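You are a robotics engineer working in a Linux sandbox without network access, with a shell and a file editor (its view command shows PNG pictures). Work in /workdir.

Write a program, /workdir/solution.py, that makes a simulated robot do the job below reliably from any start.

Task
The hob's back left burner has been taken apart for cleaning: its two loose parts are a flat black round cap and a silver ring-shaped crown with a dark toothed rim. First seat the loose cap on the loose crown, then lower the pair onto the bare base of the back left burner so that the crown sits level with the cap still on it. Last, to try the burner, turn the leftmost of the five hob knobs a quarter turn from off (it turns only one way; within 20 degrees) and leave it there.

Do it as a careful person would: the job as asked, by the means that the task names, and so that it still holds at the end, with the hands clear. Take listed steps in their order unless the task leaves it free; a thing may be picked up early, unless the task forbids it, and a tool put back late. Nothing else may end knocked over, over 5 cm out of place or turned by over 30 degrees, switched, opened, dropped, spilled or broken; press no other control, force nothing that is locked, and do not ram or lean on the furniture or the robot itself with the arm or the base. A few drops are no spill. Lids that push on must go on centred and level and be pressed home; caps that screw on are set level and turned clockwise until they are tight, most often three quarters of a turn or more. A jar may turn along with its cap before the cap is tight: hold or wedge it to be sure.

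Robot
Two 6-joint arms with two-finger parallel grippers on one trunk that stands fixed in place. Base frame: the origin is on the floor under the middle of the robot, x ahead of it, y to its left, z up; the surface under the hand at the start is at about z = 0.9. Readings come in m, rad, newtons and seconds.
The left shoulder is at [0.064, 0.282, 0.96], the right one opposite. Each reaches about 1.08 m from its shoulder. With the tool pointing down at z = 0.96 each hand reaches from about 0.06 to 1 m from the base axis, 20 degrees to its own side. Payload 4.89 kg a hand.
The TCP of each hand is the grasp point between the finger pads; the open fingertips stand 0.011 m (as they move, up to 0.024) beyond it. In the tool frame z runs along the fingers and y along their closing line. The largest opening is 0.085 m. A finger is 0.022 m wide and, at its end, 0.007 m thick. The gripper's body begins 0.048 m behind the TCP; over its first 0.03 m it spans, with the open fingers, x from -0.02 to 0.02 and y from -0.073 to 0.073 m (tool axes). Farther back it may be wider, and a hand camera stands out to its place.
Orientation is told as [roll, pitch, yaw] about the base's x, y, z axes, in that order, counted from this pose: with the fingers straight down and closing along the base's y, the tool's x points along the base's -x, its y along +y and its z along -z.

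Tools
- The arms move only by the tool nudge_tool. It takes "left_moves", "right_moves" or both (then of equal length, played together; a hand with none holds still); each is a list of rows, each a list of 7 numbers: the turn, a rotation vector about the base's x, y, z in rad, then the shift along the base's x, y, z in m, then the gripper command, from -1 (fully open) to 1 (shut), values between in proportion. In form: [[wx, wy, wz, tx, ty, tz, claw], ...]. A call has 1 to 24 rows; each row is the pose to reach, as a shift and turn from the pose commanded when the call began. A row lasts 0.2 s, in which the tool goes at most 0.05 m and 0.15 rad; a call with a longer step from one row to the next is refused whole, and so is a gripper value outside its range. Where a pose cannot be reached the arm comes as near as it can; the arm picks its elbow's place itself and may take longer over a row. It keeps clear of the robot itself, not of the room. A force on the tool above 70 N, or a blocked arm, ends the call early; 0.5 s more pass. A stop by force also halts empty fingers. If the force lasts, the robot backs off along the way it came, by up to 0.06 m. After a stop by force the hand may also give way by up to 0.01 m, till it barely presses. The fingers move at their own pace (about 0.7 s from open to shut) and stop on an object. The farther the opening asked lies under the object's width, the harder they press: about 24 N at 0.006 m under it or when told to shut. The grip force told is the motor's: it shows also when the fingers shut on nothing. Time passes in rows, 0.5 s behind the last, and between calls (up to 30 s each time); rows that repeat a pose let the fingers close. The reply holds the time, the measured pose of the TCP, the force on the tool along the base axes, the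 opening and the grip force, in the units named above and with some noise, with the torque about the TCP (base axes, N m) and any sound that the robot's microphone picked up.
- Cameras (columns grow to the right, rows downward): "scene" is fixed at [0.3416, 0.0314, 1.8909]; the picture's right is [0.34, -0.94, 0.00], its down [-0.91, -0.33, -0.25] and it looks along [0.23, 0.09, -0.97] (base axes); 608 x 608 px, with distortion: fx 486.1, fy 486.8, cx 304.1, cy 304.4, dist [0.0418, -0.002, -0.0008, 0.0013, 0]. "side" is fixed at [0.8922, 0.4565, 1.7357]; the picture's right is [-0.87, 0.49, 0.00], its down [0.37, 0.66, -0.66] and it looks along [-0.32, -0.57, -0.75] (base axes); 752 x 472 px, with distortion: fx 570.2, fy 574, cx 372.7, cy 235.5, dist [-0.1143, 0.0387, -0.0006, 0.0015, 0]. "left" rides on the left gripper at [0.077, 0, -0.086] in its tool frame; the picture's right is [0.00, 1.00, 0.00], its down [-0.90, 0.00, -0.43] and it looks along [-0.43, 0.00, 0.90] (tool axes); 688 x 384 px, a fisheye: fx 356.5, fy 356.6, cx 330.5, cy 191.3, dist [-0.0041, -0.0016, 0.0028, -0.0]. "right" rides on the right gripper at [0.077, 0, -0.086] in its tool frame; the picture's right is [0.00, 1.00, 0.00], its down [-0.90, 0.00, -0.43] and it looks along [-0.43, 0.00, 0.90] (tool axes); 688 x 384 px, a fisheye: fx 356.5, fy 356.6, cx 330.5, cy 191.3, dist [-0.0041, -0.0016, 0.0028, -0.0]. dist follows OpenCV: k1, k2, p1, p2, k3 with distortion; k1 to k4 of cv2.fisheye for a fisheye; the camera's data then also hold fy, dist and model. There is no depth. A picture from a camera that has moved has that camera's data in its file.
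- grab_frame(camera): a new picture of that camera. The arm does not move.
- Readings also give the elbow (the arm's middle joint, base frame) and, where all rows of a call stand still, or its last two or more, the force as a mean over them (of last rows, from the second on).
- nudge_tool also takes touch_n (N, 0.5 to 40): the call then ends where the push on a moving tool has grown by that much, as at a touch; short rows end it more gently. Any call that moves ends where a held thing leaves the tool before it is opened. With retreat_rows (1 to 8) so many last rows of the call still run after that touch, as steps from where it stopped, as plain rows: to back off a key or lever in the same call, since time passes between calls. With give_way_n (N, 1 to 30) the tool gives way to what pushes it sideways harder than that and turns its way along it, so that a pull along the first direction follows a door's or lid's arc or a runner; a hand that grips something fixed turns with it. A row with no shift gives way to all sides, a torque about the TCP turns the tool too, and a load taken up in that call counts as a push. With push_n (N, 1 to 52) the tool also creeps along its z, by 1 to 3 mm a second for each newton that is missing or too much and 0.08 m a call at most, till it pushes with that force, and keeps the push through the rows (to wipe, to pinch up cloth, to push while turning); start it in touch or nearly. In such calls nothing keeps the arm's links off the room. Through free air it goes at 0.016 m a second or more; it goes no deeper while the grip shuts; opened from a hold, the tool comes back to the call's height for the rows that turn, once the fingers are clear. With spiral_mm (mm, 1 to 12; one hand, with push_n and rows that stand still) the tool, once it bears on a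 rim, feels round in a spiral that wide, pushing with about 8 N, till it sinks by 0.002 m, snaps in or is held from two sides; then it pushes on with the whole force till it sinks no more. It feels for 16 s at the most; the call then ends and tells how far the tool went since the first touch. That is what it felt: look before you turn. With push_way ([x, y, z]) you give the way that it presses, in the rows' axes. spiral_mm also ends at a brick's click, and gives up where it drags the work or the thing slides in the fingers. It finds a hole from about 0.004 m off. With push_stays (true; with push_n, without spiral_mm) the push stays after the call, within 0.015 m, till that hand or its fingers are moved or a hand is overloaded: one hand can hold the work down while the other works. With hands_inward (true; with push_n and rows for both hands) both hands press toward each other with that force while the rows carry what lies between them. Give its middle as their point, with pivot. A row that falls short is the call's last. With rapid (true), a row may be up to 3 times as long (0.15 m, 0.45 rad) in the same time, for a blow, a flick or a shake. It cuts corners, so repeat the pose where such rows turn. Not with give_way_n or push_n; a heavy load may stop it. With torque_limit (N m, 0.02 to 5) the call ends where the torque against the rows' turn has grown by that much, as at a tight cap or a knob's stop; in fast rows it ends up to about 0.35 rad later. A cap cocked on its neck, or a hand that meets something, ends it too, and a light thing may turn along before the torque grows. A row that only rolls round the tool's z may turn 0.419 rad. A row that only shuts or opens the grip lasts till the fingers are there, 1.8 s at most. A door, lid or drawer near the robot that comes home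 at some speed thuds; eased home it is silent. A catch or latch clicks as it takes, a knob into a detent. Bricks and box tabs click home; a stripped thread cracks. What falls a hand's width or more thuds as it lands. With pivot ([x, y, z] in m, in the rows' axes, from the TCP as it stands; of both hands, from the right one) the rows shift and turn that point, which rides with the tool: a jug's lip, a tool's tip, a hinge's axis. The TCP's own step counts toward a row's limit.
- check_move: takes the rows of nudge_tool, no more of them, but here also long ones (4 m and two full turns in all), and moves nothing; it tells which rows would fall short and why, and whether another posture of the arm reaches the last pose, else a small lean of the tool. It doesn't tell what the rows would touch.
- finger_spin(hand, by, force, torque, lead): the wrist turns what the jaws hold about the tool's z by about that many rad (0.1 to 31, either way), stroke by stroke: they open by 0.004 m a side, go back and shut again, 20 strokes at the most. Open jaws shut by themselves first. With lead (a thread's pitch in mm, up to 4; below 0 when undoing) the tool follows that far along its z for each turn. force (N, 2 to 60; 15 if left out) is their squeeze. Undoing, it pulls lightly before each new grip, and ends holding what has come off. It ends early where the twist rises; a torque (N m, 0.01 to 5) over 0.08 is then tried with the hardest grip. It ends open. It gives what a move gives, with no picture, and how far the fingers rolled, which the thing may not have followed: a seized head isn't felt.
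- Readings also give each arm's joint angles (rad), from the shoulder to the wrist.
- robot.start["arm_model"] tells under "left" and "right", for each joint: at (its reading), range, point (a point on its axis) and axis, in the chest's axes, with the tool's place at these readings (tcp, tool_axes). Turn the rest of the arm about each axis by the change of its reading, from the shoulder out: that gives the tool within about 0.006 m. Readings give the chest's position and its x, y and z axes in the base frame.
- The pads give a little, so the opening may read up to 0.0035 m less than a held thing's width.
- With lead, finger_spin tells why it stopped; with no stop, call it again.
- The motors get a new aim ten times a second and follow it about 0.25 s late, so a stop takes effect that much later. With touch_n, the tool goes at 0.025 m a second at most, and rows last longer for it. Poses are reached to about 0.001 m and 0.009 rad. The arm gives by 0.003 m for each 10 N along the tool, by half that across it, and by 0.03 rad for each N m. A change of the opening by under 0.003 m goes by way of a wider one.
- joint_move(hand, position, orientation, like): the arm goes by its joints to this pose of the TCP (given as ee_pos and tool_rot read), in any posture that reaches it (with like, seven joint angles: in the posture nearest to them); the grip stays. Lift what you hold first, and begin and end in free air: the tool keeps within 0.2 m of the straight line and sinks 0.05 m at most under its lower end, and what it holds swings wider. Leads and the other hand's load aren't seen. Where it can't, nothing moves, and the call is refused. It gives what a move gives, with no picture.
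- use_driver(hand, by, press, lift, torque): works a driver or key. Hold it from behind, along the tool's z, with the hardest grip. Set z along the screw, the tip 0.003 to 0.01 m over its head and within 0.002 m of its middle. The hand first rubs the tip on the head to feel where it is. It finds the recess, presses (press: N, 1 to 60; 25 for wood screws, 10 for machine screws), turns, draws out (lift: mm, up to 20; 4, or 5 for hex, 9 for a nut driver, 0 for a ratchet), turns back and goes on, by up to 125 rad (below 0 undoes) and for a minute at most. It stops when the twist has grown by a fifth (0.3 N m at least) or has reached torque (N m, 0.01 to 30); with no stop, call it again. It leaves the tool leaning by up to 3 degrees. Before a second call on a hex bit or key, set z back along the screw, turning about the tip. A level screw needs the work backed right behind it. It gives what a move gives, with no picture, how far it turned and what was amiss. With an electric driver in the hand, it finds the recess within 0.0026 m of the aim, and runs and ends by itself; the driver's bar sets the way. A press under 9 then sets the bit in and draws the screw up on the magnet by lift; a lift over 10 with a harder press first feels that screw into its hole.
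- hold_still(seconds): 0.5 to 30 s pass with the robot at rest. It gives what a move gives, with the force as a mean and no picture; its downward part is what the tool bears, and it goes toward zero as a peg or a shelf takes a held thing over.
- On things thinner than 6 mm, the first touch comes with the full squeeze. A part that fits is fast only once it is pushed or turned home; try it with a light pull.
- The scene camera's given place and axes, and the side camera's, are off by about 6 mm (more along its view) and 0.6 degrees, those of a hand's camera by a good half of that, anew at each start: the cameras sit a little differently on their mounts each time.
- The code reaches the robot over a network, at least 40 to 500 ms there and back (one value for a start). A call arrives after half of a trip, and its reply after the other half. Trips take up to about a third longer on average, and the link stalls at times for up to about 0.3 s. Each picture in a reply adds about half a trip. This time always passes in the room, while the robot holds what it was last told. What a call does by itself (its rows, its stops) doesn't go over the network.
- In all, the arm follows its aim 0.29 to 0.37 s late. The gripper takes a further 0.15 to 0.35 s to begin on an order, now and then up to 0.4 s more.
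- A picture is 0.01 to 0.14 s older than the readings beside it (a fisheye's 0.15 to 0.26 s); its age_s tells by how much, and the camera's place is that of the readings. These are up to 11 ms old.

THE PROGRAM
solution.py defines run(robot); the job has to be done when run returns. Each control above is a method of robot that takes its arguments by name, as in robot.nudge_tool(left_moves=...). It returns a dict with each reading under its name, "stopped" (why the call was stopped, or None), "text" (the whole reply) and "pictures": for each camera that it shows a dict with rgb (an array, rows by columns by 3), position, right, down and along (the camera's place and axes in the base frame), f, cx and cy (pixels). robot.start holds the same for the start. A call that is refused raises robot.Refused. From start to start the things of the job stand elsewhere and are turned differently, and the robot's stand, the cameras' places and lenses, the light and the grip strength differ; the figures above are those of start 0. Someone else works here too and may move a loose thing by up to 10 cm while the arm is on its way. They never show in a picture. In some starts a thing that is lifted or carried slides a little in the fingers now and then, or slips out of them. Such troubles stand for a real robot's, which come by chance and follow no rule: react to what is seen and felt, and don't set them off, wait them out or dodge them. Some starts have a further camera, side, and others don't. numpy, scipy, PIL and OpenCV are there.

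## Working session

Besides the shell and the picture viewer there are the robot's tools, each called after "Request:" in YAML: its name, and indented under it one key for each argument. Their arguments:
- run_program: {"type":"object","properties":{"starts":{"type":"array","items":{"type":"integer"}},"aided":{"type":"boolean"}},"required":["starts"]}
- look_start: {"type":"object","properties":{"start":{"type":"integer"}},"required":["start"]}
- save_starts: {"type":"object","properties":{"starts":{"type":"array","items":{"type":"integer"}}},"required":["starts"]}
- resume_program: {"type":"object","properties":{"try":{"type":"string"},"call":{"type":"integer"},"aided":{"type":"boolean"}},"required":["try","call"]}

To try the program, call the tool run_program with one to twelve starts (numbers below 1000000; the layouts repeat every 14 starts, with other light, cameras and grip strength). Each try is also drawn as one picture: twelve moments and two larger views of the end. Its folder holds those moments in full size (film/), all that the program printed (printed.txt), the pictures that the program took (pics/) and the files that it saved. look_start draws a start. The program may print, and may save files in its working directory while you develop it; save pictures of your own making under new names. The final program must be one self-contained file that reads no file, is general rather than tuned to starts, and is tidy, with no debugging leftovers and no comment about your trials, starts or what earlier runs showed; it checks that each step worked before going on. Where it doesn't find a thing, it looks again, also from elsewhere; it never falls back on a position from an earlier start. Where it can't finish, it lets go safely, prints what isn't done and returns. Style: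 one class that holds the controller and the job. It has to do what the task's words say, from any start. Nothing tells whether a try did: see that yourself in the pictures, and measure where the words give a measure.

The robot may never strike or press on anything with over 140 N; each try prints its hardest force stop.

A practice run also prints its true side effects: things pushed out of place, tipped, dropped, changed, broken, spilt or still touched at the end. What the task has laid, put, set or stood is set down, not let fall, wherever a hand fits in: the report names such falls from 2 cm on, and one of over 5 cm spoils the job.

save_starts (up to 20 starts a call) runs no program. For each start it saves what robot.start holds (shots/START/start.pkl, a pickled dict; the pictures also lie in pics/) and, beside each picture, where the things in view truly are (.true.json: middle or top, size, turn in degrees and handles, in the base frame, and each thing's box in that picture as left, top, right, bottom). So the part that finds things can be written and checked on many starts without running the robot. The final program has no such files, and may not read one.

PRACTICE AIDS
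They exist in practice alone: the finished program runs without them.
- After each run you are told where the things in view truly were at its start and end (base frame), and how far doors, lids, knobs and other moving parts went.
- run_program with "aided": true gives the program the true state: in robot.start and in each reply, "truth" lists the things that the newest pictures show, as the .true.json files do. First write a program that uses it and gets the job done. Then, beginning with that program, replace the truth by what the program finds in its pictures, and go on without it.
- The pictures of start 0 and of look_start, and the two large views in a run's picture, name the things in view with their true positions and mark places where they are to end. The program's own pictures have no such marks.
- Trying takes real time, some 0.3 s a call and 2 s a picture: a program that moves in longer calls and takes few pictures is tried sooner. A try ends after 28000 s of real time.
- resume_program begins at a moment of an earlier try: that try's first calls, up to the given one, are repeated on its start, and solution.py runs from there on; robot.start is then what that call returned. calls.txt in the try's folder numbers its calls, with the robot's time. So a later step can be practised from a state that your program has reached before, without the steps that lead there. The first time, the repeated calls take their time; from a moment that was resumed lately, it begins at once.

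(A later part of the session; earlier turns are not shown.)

Request:
run_program:
  starts: [3001,3002,3003,3004,3005,3006,3007,3008,3009,3010,3011,3012]
  aided: true

```text
start 3001: the program ran to its end; ended at 211 s after 126 calls; force stops 0; side effects: none; picture: runs/021_start3001/film.png
truly, at the start (base frame, m): medium burner cap middle [0.521, -0.069, 0.904], turned -7.0 degrees; back left burner crown top [0.5, 0.15, 0.916], turned -90.0 degrees; medium burner crown middle [0.5, 0.15, 0.908], turned -90.0 degrees; back left burner knob middle [0.619, -0.003, 0.916], turned to 0.0 degrees (shut 0.0, open 150.0); striped tea towel middle [0.716, 0.33, 0.911]; small burner cap middle [0.749, 0.068, 0.935], turned -90.0 degrees; small burner crown middle [0.749, 0.068, 0.926], turned -90.0 degrees; front left burner knob middle [0.619, -0.069, 0.916], turned to 0.0 degrees (shut 0.0, open 150.0); kitchen timer dial middle [0.915, 0.355, 0.948], turned to 0.0 degrees (shut 0.0, open 355.0); middle burner knob middle [0.619, -0.135, 0.916], turned to 0.0 degrees (shut 0.0, open 150.0)
truly, at the end (base frame, m): medium burner cap middle [0.955, 0.077, 0.935], turned -7.0 degrees; back left burner crown top [0.955, 0.076, 0.934], turned -84.0 degrees; medium burner crown middle [0.955, 0.076, 0.926], turned -84.0 degrees; back left burner knob middle [0.619, -0.003, 0.916], turned to 89.8 degrees (shut 0.0, open 150.0); striped tea towel middle [0.716, 0.33, 0.911]; front left burner knob middle [0.619, -0.069, 0.916], turned to 0.0 degrees (shut 0.0, open 150.0); small burner cap middle [0.749, 0.068, 0.935], turned -90.0 degrees; small burner crown middle [0.749, 0.068, 0.926], turned -90.0 degrees; top narrow unit drawer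 middle [0.64, 0.325, 0.778], slid to 0.0 (shut 0.0, open 0.66)
truly, parts that move: back left burner knob turns from 0 (shut) to 150 (open) degrees: 0 at the start, 0 to 89.9 on the way, 89.8 at the end; front left burner knob turns from 0 (shut) to 150 (open) degrees: 0 at the start, 0 to 0 on the way, 0 at the end; kitchen timer dial turns from 0 (shut) to 355 (open) degrees: 0 at the start, 0 to 0 on the way, 0 at the end; middle burner knob turns from 0 (shut) to 150 (open) degrees: 0 at the start, 0 to 0 on the way, 0 at the end; front right burner knob turns from 0 (shut) to 150 (open) degrees: 0 at the start, 0 to 0 on the way, 0 at the end; back right burner knob turns from 0 (shut) to 150 (open) degrees: 0 at the start, 0 to 0 on the way, 0 at the end; pepper grinder head turns from 0 (shut) to 360 (open) degrees: 0 at the start, 0 to 0 on the way, 0 at the end; salt grinder head turns from 0 (shut) to 360 (open) degrees: -0 at the start, -0 to -0 on the way, -0 at the end
Done: the burner is together and its knob is turned a quarter turn.

start 3002: the program ran to its end; ended at 232 s after 150 calls; force stops 0; side effects: none; picture: runs/021_start3002/film.png
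truly, at the start (base frame, m): medium burner cap middle [0.411, -0.028, 0.904], turned -12.0 degrees; back left burner crown top [0.45, 0.15, 0.916], turned -90.0 degrees; medium burner crown middle [0.45, 0.15, 0.908], turned -90.0 degrees; back left burner knob middle [0.569, -0.003, 0.916], turned to 0.0 degrees (shut 0.0, open 150.0); striped tea towel middle [0.666, 0.33, 0.911]; middle burner knob middle [0.569, -0.135, 0.916], turned to 0.0 degrees (shut 0.0, open 150.0); small burner cap middle [0.698, 0.068, 0.935], turned -90.0 degrees; front left burner knob middle [0.569, -0.069, 0.916], turned to 0.0 degrees (shut 0.0, open 150.0); front right burner knob middle [0.569, -0.201, 0.916], turned to 0.0 degrees (shut 0.0, open 150.0); small burner crown middle [0.698, 0.069, 0.926], turned -90.0 degrees; back right burner knob middle [0.569, -0.267, 0.916], turned to 0.0 degrees (shut 0.0, open 150.0)
truly, at the end (base frame, m): medium burner cap middle [0.904, 0.076, 0.935], turned 7.0 degrees; back left burner crown top [0.904, 0.076, 0.934], turned -90.0 degrees; medium burner crown middle [0.904, 0.076, 0.926], turned -90.0 degrees; back left burner knob middle [0.569, -0.003, 0.916], turned to 89.5 degrees (shut 0.0, open 150.0); striped tea towel middle [0.666, 0.33, 0.911]; small burner cap middle [0.698, 0.068, 0.935], turned -90.0 degrees; small burner crown middle [0.698, 0.069, 0.926], turned -90.0 degrees; front left burner knob middle [0.569, -0.069, 0.916], turned to 0.0 degrees (shut 0.0, open 150.0); middle burner knob middle [0.569, -0.135, 0.916], turned to 0.0 degrees (shut 0.0, open 150.0)
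truly, parts that move: back left burner knob turns from 0 (shut) to 150 (open) degrees: 0 at the start, 0 to 89.5 on the way, 89.5 at the end; middle burner knob turns from 0 (shut) to 150 (open) degrees: 0 at the start, 0 to 0 on the way, 0 at the end; front left burner knob turns from 0 (shut) to 150 (open) degrees: 0 at the start, 0 to 0 on the way, 0 at the end; front right burner knob turns from 0 (shut) to 150 (open) degrees: 0 at the start, 0 to 0 on the way, 0 at the end; back right burner knob turns from 0 (shut) to 150 (open) degrees: 0 at the start, 0 to 0 on the way, 0 at the end; pepper grinder head turns from 0 (shut) to 360 (open) degrees: 0 at the start, 0 to 0 on the way, 0 at the end; salt grinder head turns from 0 (shut) to 360 (open) degrees: -0 at the start, -0 to -0 on the way, -0 at the end; kitchen timer dial turns from 0 (shut) to 355 (open) degrees: 0 at the start, 0 to 0 on the way, 0 at the end
Done: the burner is together and its knob is turned a quarter turn.

start 3003: the program ran to its end; ended at 186 s after 115 calls; force stops 0; side effects: none; picture: runs/021_start3003/film.png
truly, at the start (base frame, m): medium burner cap middle [0.479, -0.057, 0.904], turned -139.0 degrees; back left burner crown top [0.45, 0.1, 0.916], turned -90.0 degrees; medium burner crown middle [0.45, 0.1, 0.908], turned -90.0 degrees; back left burner knob middle [0.569, -0.053, 0.916], turned to 0.0 degrees (shut 0.0, open 150.0); middle burner knob middle [0.569, -0.185, 0.916], turned to 0.0 degrees (shut 0.0, open 150.0); front left burner knob middle [0.569, -0.119, 0.916], turned to 0.0 degrees (shut 0.0, open 150.0); front right burner knob middle [0.569, -0.251, 0.916], turned to 0.0 degrees (shut 0.0, open 150.0); striped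 tea towel middle [0.666, 0.28, 0.911]; back right burner knob middle [0.569, -0.317, 0.916], turned to 0.0 degrees (shut 0.0, open 150.0); small burner cap middle [0.698, 0.018, 0.935], turned -90.0 degrees; small burner crown middle [0.698, 0.019, 0.926], turned -90.0 degrees; small saucepan middle [0.739, -0.194, 0.996], turned -175.0 degrees; egg middle [0.805, -0.148, 0.975], turned 42.0 degrees; egg middle [0.824, -0.214, 0.975], turned 148.0 degrees
truly, at the end (base frame, m): medium burner cap middle [0.902, 0.027, 0.935], turned -140.0 degrees; back left burner crown top [0.904, 0.026, 0.934], turned -91.0 degrees; medium burner crown middle [0.904, 0.026, 0.926], turned -91.0 degrees; back left burner knob middle [0.569, -0.053, 0.916], turned to 90.1 degrees (shut 0.0, open 150.0); striped tea towel middle [0.666, 0.28, 0.911]; small burner cap middle [0.698, 0.018, 0.935], turned -90.0 degrees; small burner crown middle [0.698, 0.019, 0.926], turned -90.0 degrees; front left burner knob middle [0.569, -0.119, 0.916], turned to 0.0 degrees (shut 0.0, open 150.0)
truly, parts that move: back left burner knob turns from 0 (shut) to 150 (open) degrees: 0 at the start, 0 to 90.1 on the way, 90.1 at the end; middle burner knob turns from 0 (shut) to 150 (open) degrees: 0 at the start, 0 to 0 on the way, 0 at the end; front left burner knob turns from 0 (shut) to 150 (open) degrees: 0 at the start, 0 to 0 on the way, 0 at the end; front right burner knob turns from 0 (shut) to 150 (open) degrees: 0 at the start, 0 to 0 on the way, 0 at the end; back right burner knob turns from 0 (shut) to 150 (open) degrees: 0 at the start, 0 to 0 on the way, 0 at the end; pepper grinder head turns from 0 (shut) to 360 (open) degrees: 0 at the start, 0 to 0 on the way, 0 at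 the end; salt grinder head turns from 0 (shut) to 360 (open) degrees: -0 at the start, -0 to -0 on the way, -0 at the end; kitchen timer dial turns from 0 (shut) to 355 (open) degrees: 0 at the start, 0 to 0 on the way, 0 at the end
Done: the burner is together and its knob is turned a quarter turn.

start 3004: the program ran to its end; ended at 420 s after 245 calls; force stops 0; side effects: none; picture: runs/021_start3004/film.png
truly, at the start (base frame, m): medium burner cap middle [0.412, 0.001, 0.904], turned -61.0 degrees; back left burner crown top [0.45, 0.15, 0.916], turned -90.0 degrees; medium burner crown middle [0.45, 0.15, 0.908], turned -90.0 degrees; back left burner knob middle [0.569, -0.003, 0.916], turned to 0.0 degrees (shut 0.0, open 150.0); striped tea towel middle [0.666, 0.33, 0.911]; small burner cap middle [0.698, 0.068, 0.935], turned -90.0 degrees; front left burner knob middle [0.569, -0.069, 0.916], turned to 0.0 degrees (shut 0.0, open 150.0); middle burner knob middle [0.569, -0.135, 0.916], turned to 0.0 degrees (shut 0.0, open 150.0); small burner crown middle [0.698, 0.069, 0.926], turned -90.0 degrees; front right burner knob middle [0.569, -0.201, 0.916], turned to 0.0 degrees (shut 0.0, open 150.0); back right burner knob middle [0.569, -0.267, 0.916], turned to 0.0 degrees (shut 0.0, open 150.0)
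truly, at the end (base frame, m): medium burner cap middle [0.902, 0.077, 0.935], turned 34.0 degrees; back left burner crown top [0.903, 0.077, 0.934], turned -89.0 degrees; medium burner crown middle [0.903, 0.077, 0.926], turned -89.0 degrees; back left burner knob middle [0.569, -0.003, 0.916], turned to 90.7 degrees (shut 0.0, open 150.0); striped tea towel middle [0.666, 0.33, 0.911]; small burner cap middle [0.698, 0.068, 0.935], turned -90.0 degrees; small burner crown middle [0.698, 0.069, 0.926], turned -90.0 degrees; front left burner knob middle [0.569, -0.069, 0.916], turned to 0.0 degrees (shut 0.0, open 150.0); middle burner knob middle [0.569, -0.135, 0.916], turned to 0.0 degrees (shut 0.0, open 150.0)
truly, parts that move: back left burner knob turns from 0 (shut) to 150 (open) degrees: 0 at the start, 0 to 90.7 on the way, 90.7 at the end; front left burner knob turns from 0 (shut) to 150 (open) degrees: 0 at the start, 0 to 0 on the way, 0 at the end; middle burner knob turns from 0 (shut) to 150 (open) degrees: 0 at the start, 0 to 0 on the way, 0 at the end; front right burner knob turns from 0 (shut) to 150 (open) degrees: 0 at the start, 0 to 0 on the way, 0 at the end; back right burner knob turns from 0 (shut) to 150 (open) degrees: 0 at the start, 0 to 0 on the way, 0 at the end; pepper grinder head turns from 0 (shut) to 360 (open) degrees: 0 at the start, 0 to 0 on the way, 0 at the end; salt grinder head turns from 0 (shut) to 360 (open) degrees: -0 at the start, -0 to -0 on the way, -0 at the end; kitchen timer dial turns from 0 (shut) to 355 (open) degrees: 0 at the start, 0 to 0 on the way, 0 at the end
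Done: the burner is together and its knob is turned a quarter turn.

start 3005: the program ran to its end; ended at 264 s after 128 calls; force stops 0; side effects: none; picture: runs/021_start3005/film.png
truly, at the start (base frame, m): medium burner cap middle [0.34, -0.012, 0.904], turned -2.0 degrees; back left burner crown top [0.4, 0.1, 0.916], turned -90.0 degrees; medium burner crown middle [0.4, 0.1, 0.908], turned -90.0 degrees; back left burner knob middle [0.519, -0.053, 0.916], turned to 0.0 degrees (shut 0.0, open 150.0); middle burner knob middle [0.519, -0.185, 0.916], turned to 0.0 degrees (shut 0.0, open 150.0); front right burner knob middle [0.519, -0.251, 0.916], turned to 0.0 degrees (shut 0.0, open 150.0); front left burner knob middle [0.519, -0.119, 0.916], turned to 0.0 degrees (shut 0.0, open 150.0); back right burner knob middle [0.519, -0.317, 0.916], turned to 0.0 degrees (shut 0.0, open 150.0); small saucepan middle [0.688, -0.195, 0.996], turned -176.0 degrees; egg middle [0.755, -0.148, 0.975], turned 42.0 degrees; egg middle [0.774, -0.215, 0.975], turned 148.0 degrees; wok burner cap middle [0.753, -0.186, 0.932], turned -90.0 degrees; wok burner crown middle [0.753, -0.186, 0.924], turned -90.0 degrees; centre pan support middle [0.757, -0.185, 0.927], turned -90.0 degrees; small burner cap middle [0.649, 0.018, 0.935], turned -90.0 degrees; small burner crown middle [0.649, 0.018, 0.926], turned -90.0 degrees
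truly, at the end (base frame, m): medium burner cap middle [0.853, 0.026, 0.935], turned -2.0 degrees; back left burner crown top [0.854, 0.025, 0.934], turned -83.0 degrees; medium burner crown middle [0.854, 0.025, 0.926], turned -83.0 degrees; back left burner knob middle [0.519, -0.053, 0.916], turned to 90.1 degrees (shut 0.0, open 150.0); striped tea towel middle [0.616, 0.28, 0.911]; small burner cap middle [0.649, 0.018, 0.935], turned -90.0 degrees; small burner crown middle [0.649, 0.018, 0.926], turned -90.0 degrees; top narrow unit drawer middle [0.54, 0.275, 0.778], slid to 0.0 (shut 0.0, open 0.66); front left burner knob middle [0.519, -0.119, 0.916], turned to 0.0 degrees (shut 0.0, open 150.0)
truly, parts that move: back left burner knob turns from 0 (shut) to 150 (open) degrees: 0 at the start, 0 to 90.1 on the way, 90.1 at the end; middle burner knob turns from 0 (shut) to 150 (open) degrees: 0 at the start, 0 to 0 on the way, 0 at the end; front right burner knob turns from 0 (shut) to 150 (open) degrees: 0 at the start, 0 to 0 on the way, 0 at the end; front left burner knob turns from 0 (shut) to 150 (open) degrees: 0 at the start, 0 to 0 on the way, 0 at the end; back right burner knob turns from 0 (shut) to 150 (open) degrees: 0 at the start, 0 to 0 on the way, 0 at the end; top narrow unit drawer slides from 0 (shut) to 660 (open) mm: 0 at the start, 0 to 0 on the way, 0 at the end; second narrow unit drawer slides from 0 (shut) to 660 (open) mm: 0 at the start, 0 to 0 on the way, 0 at the end; top wide unit pan drawer slides from 0 (shut) to 660 (open) mm: 0 at the start, 0 to 0 on the way, 0 at the end
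Done: the burner is together and its knob is turned a quarter turn.

start 3006: the program ran to its end; ended at 193 s after 115 calls; force stops 0; side effects: none; picture: runs/021_start3006/film.png
truly, at the start (base frame, m): medium burner cap middle [0.4, -0.179, 0.904], turned 29.0 degrees; back left burner crown top [0.45, 0.05, 0.916], turned -90.0 degrees; medium burner crown middle [0.45, 0.05, 0.908], turned -90.0 degrees; back left burner knob middle [0.569, -0.103, 0.916], turned to 0.0 degrees (shut 0.0, open 150.0); striped tea towel middle [0.666, 0.23, 0.911]; small burner cap middle [0.698, -0.032, 0.935], turned -90.0 degrees; small burner crown middle [0.698, -0.032, 0.926], turned -90.0 degrees; front left burner knob middle [0.569, -0.169, 0.916], turned to 0.0 degrees (shut 0.0, open 150.0); middle burner knob middle [0.569, -0.235, 0.916], turned to 0.0 degrees (shut 0.0, open 150.0); front right burner knob middle [0.569, -0.301, 0.916], turned to 0.0 degrees (shut 0.0, open 150.0); back right burner knob middle [0.569, -0.367, 0.916], turned to 0.0 degrees (shut 0.0, open 150.0)
truly, at the end (base frame, m): medium burner cap middle [0.903, -0.024, 0.935], turned 29.0 degrees; back left burner crown top [0.904, -0.024, 0.934], turned -90.0 degrees; medium burner crown middle [0.904, -0.024, 0.926], turned -90.0 degrees; back left burner knob middle [0.569, -0.103, 0.916], turned to 89.7 degrees (shut 0.0, open 150.0); striped tea towel middle [0.666, 0.23, 0.911]; small burner cap middle [0.698, -0.032, 0.935], turned -90.0 degrees; left pan support middle [0.38, 0.555, 0.922], turned 0.0 degrees; small burner crown middle [0.698, -0.032, 0.926], turned -90.0 degrees
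truly, parts that move: back left burner knob turns from 0 (shut) to 150 (open) degrees: 0 at the start, 0 to 89.7 on the way, 89.7 at the end; front left burner knob turns from 0 (shut) to 150 (open) degrees: 0 at the start, 0 to 0 on the way, 0 at the end; middle burner knob turns from 0 (shut) to 150 (open) degrees: 0 at the start, 0 to 0 on the way, 0 at the end; front right burner knob turns from 0 (shut) to 150 (open) degrees: 0 at the start, 0 to 0 on the way, 0 at the end; back right burner knob turns from 0 (shut) to 150 (open) degrees: 0 at the start, 0 to 0 on the way, 0 at the end; pepper grinder head turns from 0 (shut) to 360 (open) degrees: 0 at the start, 0 to 0 on the way, 0 at the end; salt grinder head turns from 0 (shut) to 360 (open) degrees: -0 at the start, -0 to -0 on the way, -0 at the end; kitchen timer dial turns from 0 (shut) to 355 (open) degrees: 0 at the start, 0 to 0 on the way, 0 at the end
Done: the burner is together and its knob is turned a quarter turn.

start 3007: the program ran to its end; ended at 212 s after 116 calls; force stops 0; side effects: none; picture: runs/021_start3007/film.png
truly, at the start (base frame, m): medium burner cap middle [0.421, -0.121, 0.904], turned 102.0 degrees; back left burner crown top [0.5, 0.1, 0.916], turned -90.0 degrees; medium burner crown middle [0.5, 0.1, 0.908], turned -90.0 degrees; back left burner knob middle [0.619, -0.053, 0.916], turned to 0.0 degrees (shut 0.0, open 150.0); striped tea towel middle [0.716, 0.28, 0.911]; small burner cap middle [0.749, 0.018, 0.935], turned -90.0 degrees; small burner crown middle [0.749, 0.018, 0.926], turned -90.0 degrees; front right burner knob middle [0.619, -0.251, 0.916], turned to 0.0 degrees (shut 0.0, open 150.0); middle burner knob middle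 [0.619, -0.185, 0.916], turned to 0.0 degrees (shut 0.0, open 150.0); front left burner knob middle [0.619, -0.119, 0.916], turned to 0.0 degrees (shut 0.0, open 150.0); back right burner knob middle [0.619, -0.317, 0.916], turned to 0.0 degrees (shut 0.0, open 150.0); top narrow unit drawer middle [0.64, 0.275, 0.778], slid to 0.0 (shut 0.0, open 0.66)
truly, at the end (base frame, m): medium burner cap middle [0.953, 0.027, 0.935], turned 102.0 degrees; back left burner crown top [0.954, 0.026, 0.934], turned -90.0 degrees; medium burner crown middle [0.954, 0.026, 0.926], turned -90.0 degrees; back left burner knob middle [0.619, -0.053, 0.916], turned to 90.2 degrees (shut 0.0, open 150.0); striped tea towel middle [0.716, 0.28, 0.911]; small burner cap middle [0.749, 0.018, 0.935], turned -90.0 degrees; small burner crown middle [0.749, 0.018, 0.926], turned -90.0 degrees; top narrow unit drawer middle [0.64, 0.275, 0.778], slid to 0.0 (shut 0.0, open 0.66); front left burner knob middle [0.619, -0.119, 0.916], turned to 0.0 degrees (shut 0.0, open 150.0)
truly, parts that move: back left burner knob turns from 0 (shut) to 150 (open) degrees: 0 at the start, 0 to 90.2 on the way, 90.2 at the end; front right burner knob turns from 0 (shut) to 150 (open) degrees: 0 at the start, 0 to 0 on the way, 0 at the end; middle burner knob turns from 0 (shut) to 150 (open) degrees: 0 at the start, 0 to 0 on the way, 0 at the end; front left burner knob turns from 0 (shut) to 150 (open) degrees: 0 at the start, 0 to 0 on the way, 0 at the end; back right burner knob turns from 0 (shut) to 150 (open) degrees: 0 at the start, 0 to 0 on the way, 0 at the end; top narrow unit drawer slides from 0 (shut) to 660 (open) mm: 0 at the start, 0 to 0 on the way, 0 at the end; second narrow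 unit drawer slides from 0 (shut) to 660 (open) mm: 0 at the start, 0 to 0 on the way, 0 at the end; pepper grinder head turns from 0 (shut) to 360 (open) degrees: 0 at the start, 0 to 0 on the way, 0 at the end
Done: the burner is together and its knob is turned a quarter turn.

start 3008: the program ran to its end; ended at 189 s after 116 calls; force stops 0; side effects: none; picture: runs/021_start3008/film.png
truly, at the start (base frame, m): medium burner cap middle [0.373, -0.105, 0.904], turned -121.0 degrees; back left burner crown top [0.45, 0.15, 0.916], turned -90.0 degrees; medium burner crown middle [0.45, 0.15, 0.908], turned -90.0 degrees; back left burner knob middle [0.569, -0.003, 0.916], turned to 0.0 degrees (shut 0.0, open 150.0); front right burner knob middle [0.569, -0.201, 0.916], turned to 0.0 degrees (shut 0.0, open 150.0); back right burner knob middle [0.569, -0.267, 0.916], turned to 0.0 degrees (shut 0.0, open 150.0); middle burner knob middle [0.569, -0.135, 0.916], turned to 0.0 degrees (shut 0.0, open 150.0); front left burner knob middle [0.569, -0.069, 0.916], turned to 0.0 degrees (shut 0.0, open 150.0); small burner cap middle [0.699, 0.068, 0.935], turned -90.0 degrees; striped tea towel middle [0.666, 0.33, 0.911]; small burner crown middle [0.699, 0.068, 0.926], turned -90.0 degrees; small saucepan middle [0.739, -0.145, 0.996], turned -176.0 degrees; egg middle [0.824, -0.165, 0.975], turned 148.0 degrees; egg middle [0.805, -0.098, 0.975], turned 42.0 degrees; wok burner cap middle [0.803, -0.136, 0.932], turned -90.0 degrees; right pan support middle [0.807, -0.343, 0.927], turned -90.0 degrees
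truly, at the end (base frame, m): medium burner cap middle [0.903, 0.076, 0.935], turned -120.0 degrees; back left burner crown top [0.904, 0.076, 0.934], turned -90.0 degrees; medium burner crown middle [0.904, 0.076, 0.926], turned -90.0 degrees; back left burner knob middle [0.569, -0.003, 0.916], turned to 89.8 degrees (shut 0.0, open 150.0); striped tea towel middle [0.666, 0.33, 0.911]; small burner cap middle [0.699, 0.068, 0.935], turned -90.0 degrees; small burner crown middle [0.699, 0.068, 0.926], turned -90.0 degrees; front left burner knob middle [0.569, -0.069, 0.916], turned to 0.0 degrees (shut 0.0, open 150.0); top narrow unit drawer middle [0.59, 0.325, 0.778], slid to 0.0 (shut 0.0, open 0.66); middle burner knob middle [0.569, -0.135, 0.916], turned to 0.0 degrees (shut 0.0, open 150.0)
truly, parts that move: back left burner knob turns from 0 (shut) to 150 (open) degrees: 0 at the start, 0 to 89.8 on the way, 89.8 at the end; front right burner knob turns from 0 (shut) to 150 (open) degrees: 0 at the start, 0 to 0 on the way, 0 at the end; back right burner knob turns from 0 (shut) to 150 (open) degrees: 0 at the start, 0 to 0 on the way, 0 at the end; middle burner knob turns from 0 (shut) to 150 (open) degrees: 0 at the start, 0 to 0 on the way, 0 at the end; front left burner knob turns from 0 (shut) to 150 (open) degrees: 0 at the start, 0 to 0 on the way, 0 at the end; top narrow unit drawer slides from 0 (shut) to 660 (open) mm: 0 at the start, 0 to 0 on the way, 0 at the end; kitchen timer dial turns from 0 (shut) to 355 (open) degrees: 0 at the start, 0 to 0 on the way, 0 at the end; second narrow unit drawer slides from 0 (shut) to 660 (open) mm: 0 at the start, 0 to 0 on the way, 0 at the end
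Done: the burner is together and its knob is turned a quarter turn.

start 3009: the program ran to its end; ended at 255 s after 149 calls; force stops 0; side effects: none; picture: runs/021_start3009/film.png
truly, at the start (base frame, m): medium burner cap middle [0.344, -0.131, 0.904], turned -136.0 degrees; back left burner crown top [0.45, 0.05, 0.916], turned -90.0 degrees; medium burner crown middle [0.45, 0.05, 0.908], turned -90.0 degrees; back left burner knob middle [0.569, -0.103, 0.916], turned to 0.0 degrees (shut 0.0, open 150.0); middle burner knob middle [0.569, -0.235, 0.916], turned to 0.0 degrees (shut 0.0, open 150.0); front left burner knob middle [0.569, -0.169, 0.916], turned to 0.0 degrees (shut 0.0, open 150.0); front right burner knob middle [0.569, -0.301, 0.916], turned to 0.0 degrees (shut 0.0, open 150.0); striped tea towel middle [0.666, 0.23, 0.911]; back right burner knob middle [0.569, -0.367, 0.916], turned to 0.0 degrees (shut 0.0, open 150.0)
truly, at the end (base frame, m): medium burner cap middle [0.903, -0.023, 0.935], turned -136.0 degrees; back left burner crown top [0.904, -0.023, 0.934], turned -85.0 degrees; medium burner crown middle [0.904, -0.023, 0.926], turned -85.0 degrees; back left burner knob middle [0.569, -0.103, 0.916], turned to 89.3 degrees (shut 0.0, open 150.0); striped tea towel middle [0.666, 0.23, 0.911]; top narrow unit drawer middle [0.59, 0.225, 0.778], slid to 0.0 (shut 0.0, open 0.66); small burner cap middle [0.698, -0.032, 0.935], turned -90.0 degrees; left pan support middle [0.38, 0.555, 0.922], turned 0.0 degrees; small burner crown middle [0.698, -0.032, 0.926], turned -90.0 degrees
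truly, parts that move: back left burner knob turns from 0 (shut) to 150 (open) degrees: 0 at the start, 0 to 89.3 on the way, 89.3 at the end; middle burner knob turns from 0 (shut) to 150 (open) degrees: 0 at the start, 0 to 0 on the way, 0 at the end; front left burner knob turns from 0 (shut) to 150 (open) degrees: 0 at the start, 0 to 0 on the way, 0 at the end; front right burner knob turns from 0 (shut) to 150 (open) degrees: 0 at the start, 0 to 0 on the way, 0 at the end; back right burner knob turns from 0 (shut) to 150 (open) degrees: 0 at the start, 0 to 0 on the way, 0 at the end; top narrow unit drawer slides from 0 (shut) to 660 (open) mm: 0 at the start, 0 to 0 on the way, 0 at the end; second narrow unit drawer slides from 0 (shut) to 660 (open) mm: 0 at the start, 0 to 0 on the way, 0 at the end; top wide unit pan drawer slides from 0 (shut) to 660 (open) mm: 0 at the start, 0 to 0 on the way, 0 at the end
Done: the burner is together and its knob is turned a quarter turn.

start 3010: the program ran to its end; ended at 193 s after 115 calls; force stops 0; side effects: none; picture: runs/021_start3010/film.png
truly, at the start (base frame, m): medium burner cap middle [0.469, -0.058, 0.904], turned 27.0 degrees; back left burner crown top [0.45, 0.1, 0.916], turned -90.0 degrees; medium burner crown middle [0.45, 0.1, 0.908], turned -90.0 degrees; back left burner knob middle [0.569, -0.053, 0.916], turned to 0.0 degrees (shut 0.0, open 150.0); middle burner knob middle [0.569, -0.185, 0.916], turned to 0.0 degrees (shut 0.0, open 150.0); front right burner knob middle [0.569, -0.251, 0.916], turned to 0.0 degrees (shut 0.0, open 150.0); front left burner knob middle [0.569, -0.119, 0.916], turned to 0.0 degrees (shut 0.0, open 150.0); back right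 burner knob middle [0.569, -0.317, 0.916], turned to 0.0 degrees (shut 0.0, open 150.0); small saucepan middle [0.738, -0.195, 0.996], turned -176.0 degrees
truly, at the end (base frame, m): medium burner cap middle [0.905, 0.026, 0.935], turned 27.0 degrees; back left burner crown top [0.905, 0.026, 0.934], turned -90.0 degrees; medium burner crown middle [0.905, 0.026, 0.926], turned -90.0 degrees; back left burner knob middle [0.569, -0.053, 0.916], turned to 90.8 degrees (shut 0.0, open 150.0); striped tea towel middle [0.666, 0.28, 0.911]; small burner cap middle [0.699, 0.018, 0.935], turned -90.0 degrees; small burner crown middle [0.699, 0.018, 0.926], turned -90.0 degrees; top narrow unit drawer middle [0.59, 0.275, 0.778], slid to 0.0 (shut 0.0, open 0.66); front left burner knob middle [0.569, -0.119, 0.916], turned to 0.0 degrees (shut 0.0, open 150.0)
truly, parts that move: back left burner knob turns from 0 (shut) to 150 (open) degrees: 0 at the start, 0 to 90.9 on the way, 90.8 at the end; middle burner knob turns from 0 (shut) to 150 (open) degrees: 0 at the start, 0 to 0 on the way, 0 at the end; front right burner knob turns from 0 (shut) to 150 (open) degrees: 0 at the start, 0 to 0 on the way, 0 at the end; front left burner knob turns from 0 (shut) to 150 (open) degrees: 0 at the start, 0 to 0 on the way, 0 at the end; back right burner knob turns from 0 (shut) to 150 (open) degrees: 0 at the start, 0 to 0 on the way, 0 at the end; top narrow unit drawer slides from 0 (shut) to 660 (open) mm: 0 at the start, 0 to 0 on the way, 0 at the end; second narrow unit drawer slides from 0 (shut) to 660 (open) mm: 0 at the start, 0 to 0 on the way, 0 at the end; top wide unit pan drawer slides from 0 (shut) to 660 (open) mm: 0 at the start, 0 to 0 on the way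, 0 at the end
Done: the burner is together and its knob is turned a quarter turn.

start 3011: the program ran to its end; ended at 224 s after 132 calls; force stops 0; side effects: none; picture: runs/021_start3011/film.png
truly, at the start (base frame, m): medium burner cap middle [0.418, -0.118, 0.904], turned -145.0 degrees; back left burner crown top [0.45, 0.05, 0.916], turned -90.0 degrees; medium burner crown middle [0.45, 0.05, 0.908], turned -90.0 degrees; back left burner knob middle [0.569, -0.103, 0.916], turned to 0.0 degrees (shut 0.0, open 150.0); back right burner knob middle [0.569, -0.367, 0.916], turned to 0.0 degrees (shut 0.0, open 150.0); front right burner knob middle [0.569, -0.301, 0.916], turned to 0.0 degrees (shut 0.0, open 150.0); middle burner knob middle [0.569, -0.235, 0.916], turned to 0.0 degrees (shut 0.0, open 150.0); front left burner knob middle [0.569, -0.169, 0.916], turned to 0.0 degrees (shut 0.0, open 150.0); small saucepan middle [0.739, -0.244, 0.996], turned -175.0 degrees; egg middle [0.824, -0.264, 0.975], turned 148.0 degrees; egg middle [0.805, -0.198, 0.975], turned 42.0 degrees; striped tea towel middle [0.666, 0.23, 0.911]; wok burner cap middle [0.804, -0.236, 0.932], turned -90.0 degrees; right pan support middle [0.807, -0.443, 0.927], turned -90.0 degrees; wok burner crown middle [0.804, -0.235, 0.924], turned -90.0 degrees; centre pan support middle [0.807, -0.235, 0.927], turned -90.0 degrees
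truly, at the end (base frame, m): medium burner cap middle [0.903, -0.024, 0.935], turned -144.0 degrees; back left burner crown top [0.904, -0.024, 0.934], turned -94.0 degrees; medium burner crown middle [0.904, -0.024, 0.926], turned -94.0 degrees; back left burner knob middle [0.569, -0.103, 0.916], turned to 90.4 degrees (shut 0.0, open 150.0); striped tea towel middle [0.666, 0.23, 0.911]; small burner cap middle [0.698, -0.032, 0.935], turned -90.0 degrees; left pan support middle [0.38, 0.555, 0.922], turned 0.0 degrees; small burner crown middle [0.698, -0.031, 0.926], turned -90.0 degrees
truly, parts that move: back left burner knob turns from 0 (shut) to 150 (open) degrees: 0 at the start, 0 to 90.4 on the way, 90.4 at the end; back right burner knob turns from 0 (shut) to 150 (open) degrees: 0 at the start, 0 to 0 on the way, 0 at the end; front right burner knob turns from 0 (shut) to 150 (open) degrees: 0 at the start, 0 to 0 on the way, 0 at the end; middle burner knob turns from 0 (shut) to 150 (open) degrees: 0 at the start, 0 to 0 on the way, 0 at the end; front left burner knob turns from 0 (shut) to 150 (open) degrees: 0 at the start, 0 to 0 on the way, 0 at the end; top narrow unit drawer slides from 0 (shut) to 660 (open) mm: 0 at the start, 0 to 0 on the way, 0 at the end; second narrow unit drawer slides from 0 (shut) to 660 (open) mm: 0 at the start, 0 to 0 on the way, 0 at the end; pepper grinder head turns from 0 (shut) to 360 (open) degrees: 0 at the start, 0 to 0 on the way, 0 at the end
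Done: the burner is together and its knob is turned a quarter turn.

start 3012: the program ran to its end; ended at 210 s after 116 calls; force stops 0; side effects: none; picture: runs/021_start3012/film.png
truly, at the start (base frame, m): medium burner cap middle [0.486, -0.014, 0.904], turned -83.0 degrees; back left burner crown top [0.45, 0.15, 0.916], turned -90.0 degrees; medium burner crown middle [0.45, 0.15, 0.908], turned -90.0 degrees; back left burner knob middle [0.569, -0.003, 0.916], turned to 0.0 degrees (shut 0.0, open 150.0); striped tea towel middle [0.666, 0.33, 0.911]; front right burner knob middle [0.569, -0.201, 0.916], turned to 0.0 degrees (shut 0.0, open 150.0); back right burner knob middle [0.569, -0.267, 0.916], turned to 0.0 degrees (shut 0.0, open 150.0); middle burner knob middle [0.569, -0.135, 0.916], turned to 0.0 degrees (shut 0.0, open 150.0); front left burner knob middle [0.569, -0.069, 0.916], turned to 0.0 degrees (shut 0.0, open 150.0); kitchen timer dial middle [0.865, 0.355, 0.948], turned to 0.0 degrees (shut 0.0, open 355.0); small saucepan middle [0.739, -0.145, 0.996], turned -176.0 degrees; small burner cap middle [0.699, 0.068, 0.935], turned -90.0 degrees; kitchen timer middle [0.865, 0.355, 0.917], turned -75.0 degrees; small burner crown middle [0.699, 0.068, 0.926], turned -90.0 degrees; egg middle [0.824, -0.165, 0.975], turned 148.0 degrees; egg cup middle [0.87, 0.445, 0.931], turned -90.0 degrees
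truly, at the end (base frame, m): medium burner cap middle [0.904, 0.076, 0.935], turned -82.0 degrees; back left burner crown top [0.904, 0.076, 0.934], turned -90.0 degrees; medium burner crown middle [0.904, 0.076, 0.926], turned -90.0 degrees; back left burner knob middle [0.569, -0.003, 0.916], turned to 90.4 degrees (shut 0.0, open 150.0); striped tea towel middle [0.666, 0.33, 0.911]; small burner cap middle [0.699, 0.068, 0.935], turned -90.0 degrees; small burner crown middle [0.699, 0.068, 0.926], turned -90.0 degrees; front left burner knob middle [0.569, -0.069, 0.916], turned to 0.0 degrees (shut 0.0, open 150.0); middle burner knob middle [0.569, -0.135, 0.916], turned to 0.0 degrees (shut 0.0, open 150.0)
truly, parts that move: back left burner knob turns from 0 (shut) to 150 (open) degrees: 0 at the start, 0 to 90.4 on the way, 90.4 at the end; front right burner knob turns from 0 (shut) to 150 (open) degrees: 0 at the start, 0 to 0 on the way, 0 at the end; back right burner knob turns from 0 (shut) to 150 (open) degrees: 0 at the start, 0 to 0 on the way, 0 at the end; middle burner knob turns from 0 (shut) to 150 (open) degrees: 0 at the start, 0 to 0 on the way, 0 at the end; front left burner knob turns from 0 (shut) to 150 (open) degrees: 0 at the start, 0 to 0 on the way, 0 at the end; kitchen timer dial turns from 0 (shut) to 355 (open) degrees: 0 at the start, 0 to 0 on the way, 0 at the end; pepper grinder head turns from 0 (shut) to 360 (open) degrees: 0 at the start, 0 to 0 on the way, 0 at the end; salt grinder head turns from 0 (shut) to 360 (open) degrees: -0 at the start, -0 to -0 on the way, -0 at the end
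Done: the burner is together and its knob is turned a quarter turn.
```

```bash
cd /workdir && md5sum main.py my/main_v3.py && cp main.py solution.py && md5sum solution.py && wc -l solution.py && python3 -m py_compile solution.py && ls runs | tail -5
```

```text
a561a6bd635de024ebbdbc6e7ef1242c  main.py
a561a6bd635de024ebbdbc6e7ef1242c  my/main_v3.py
a561a6bd635de024ebbdbc6e7ef1242c  solution.py
899 solution.py
021_start3008
021_start3009
021_start3010
021_start3011
021_start3012
```

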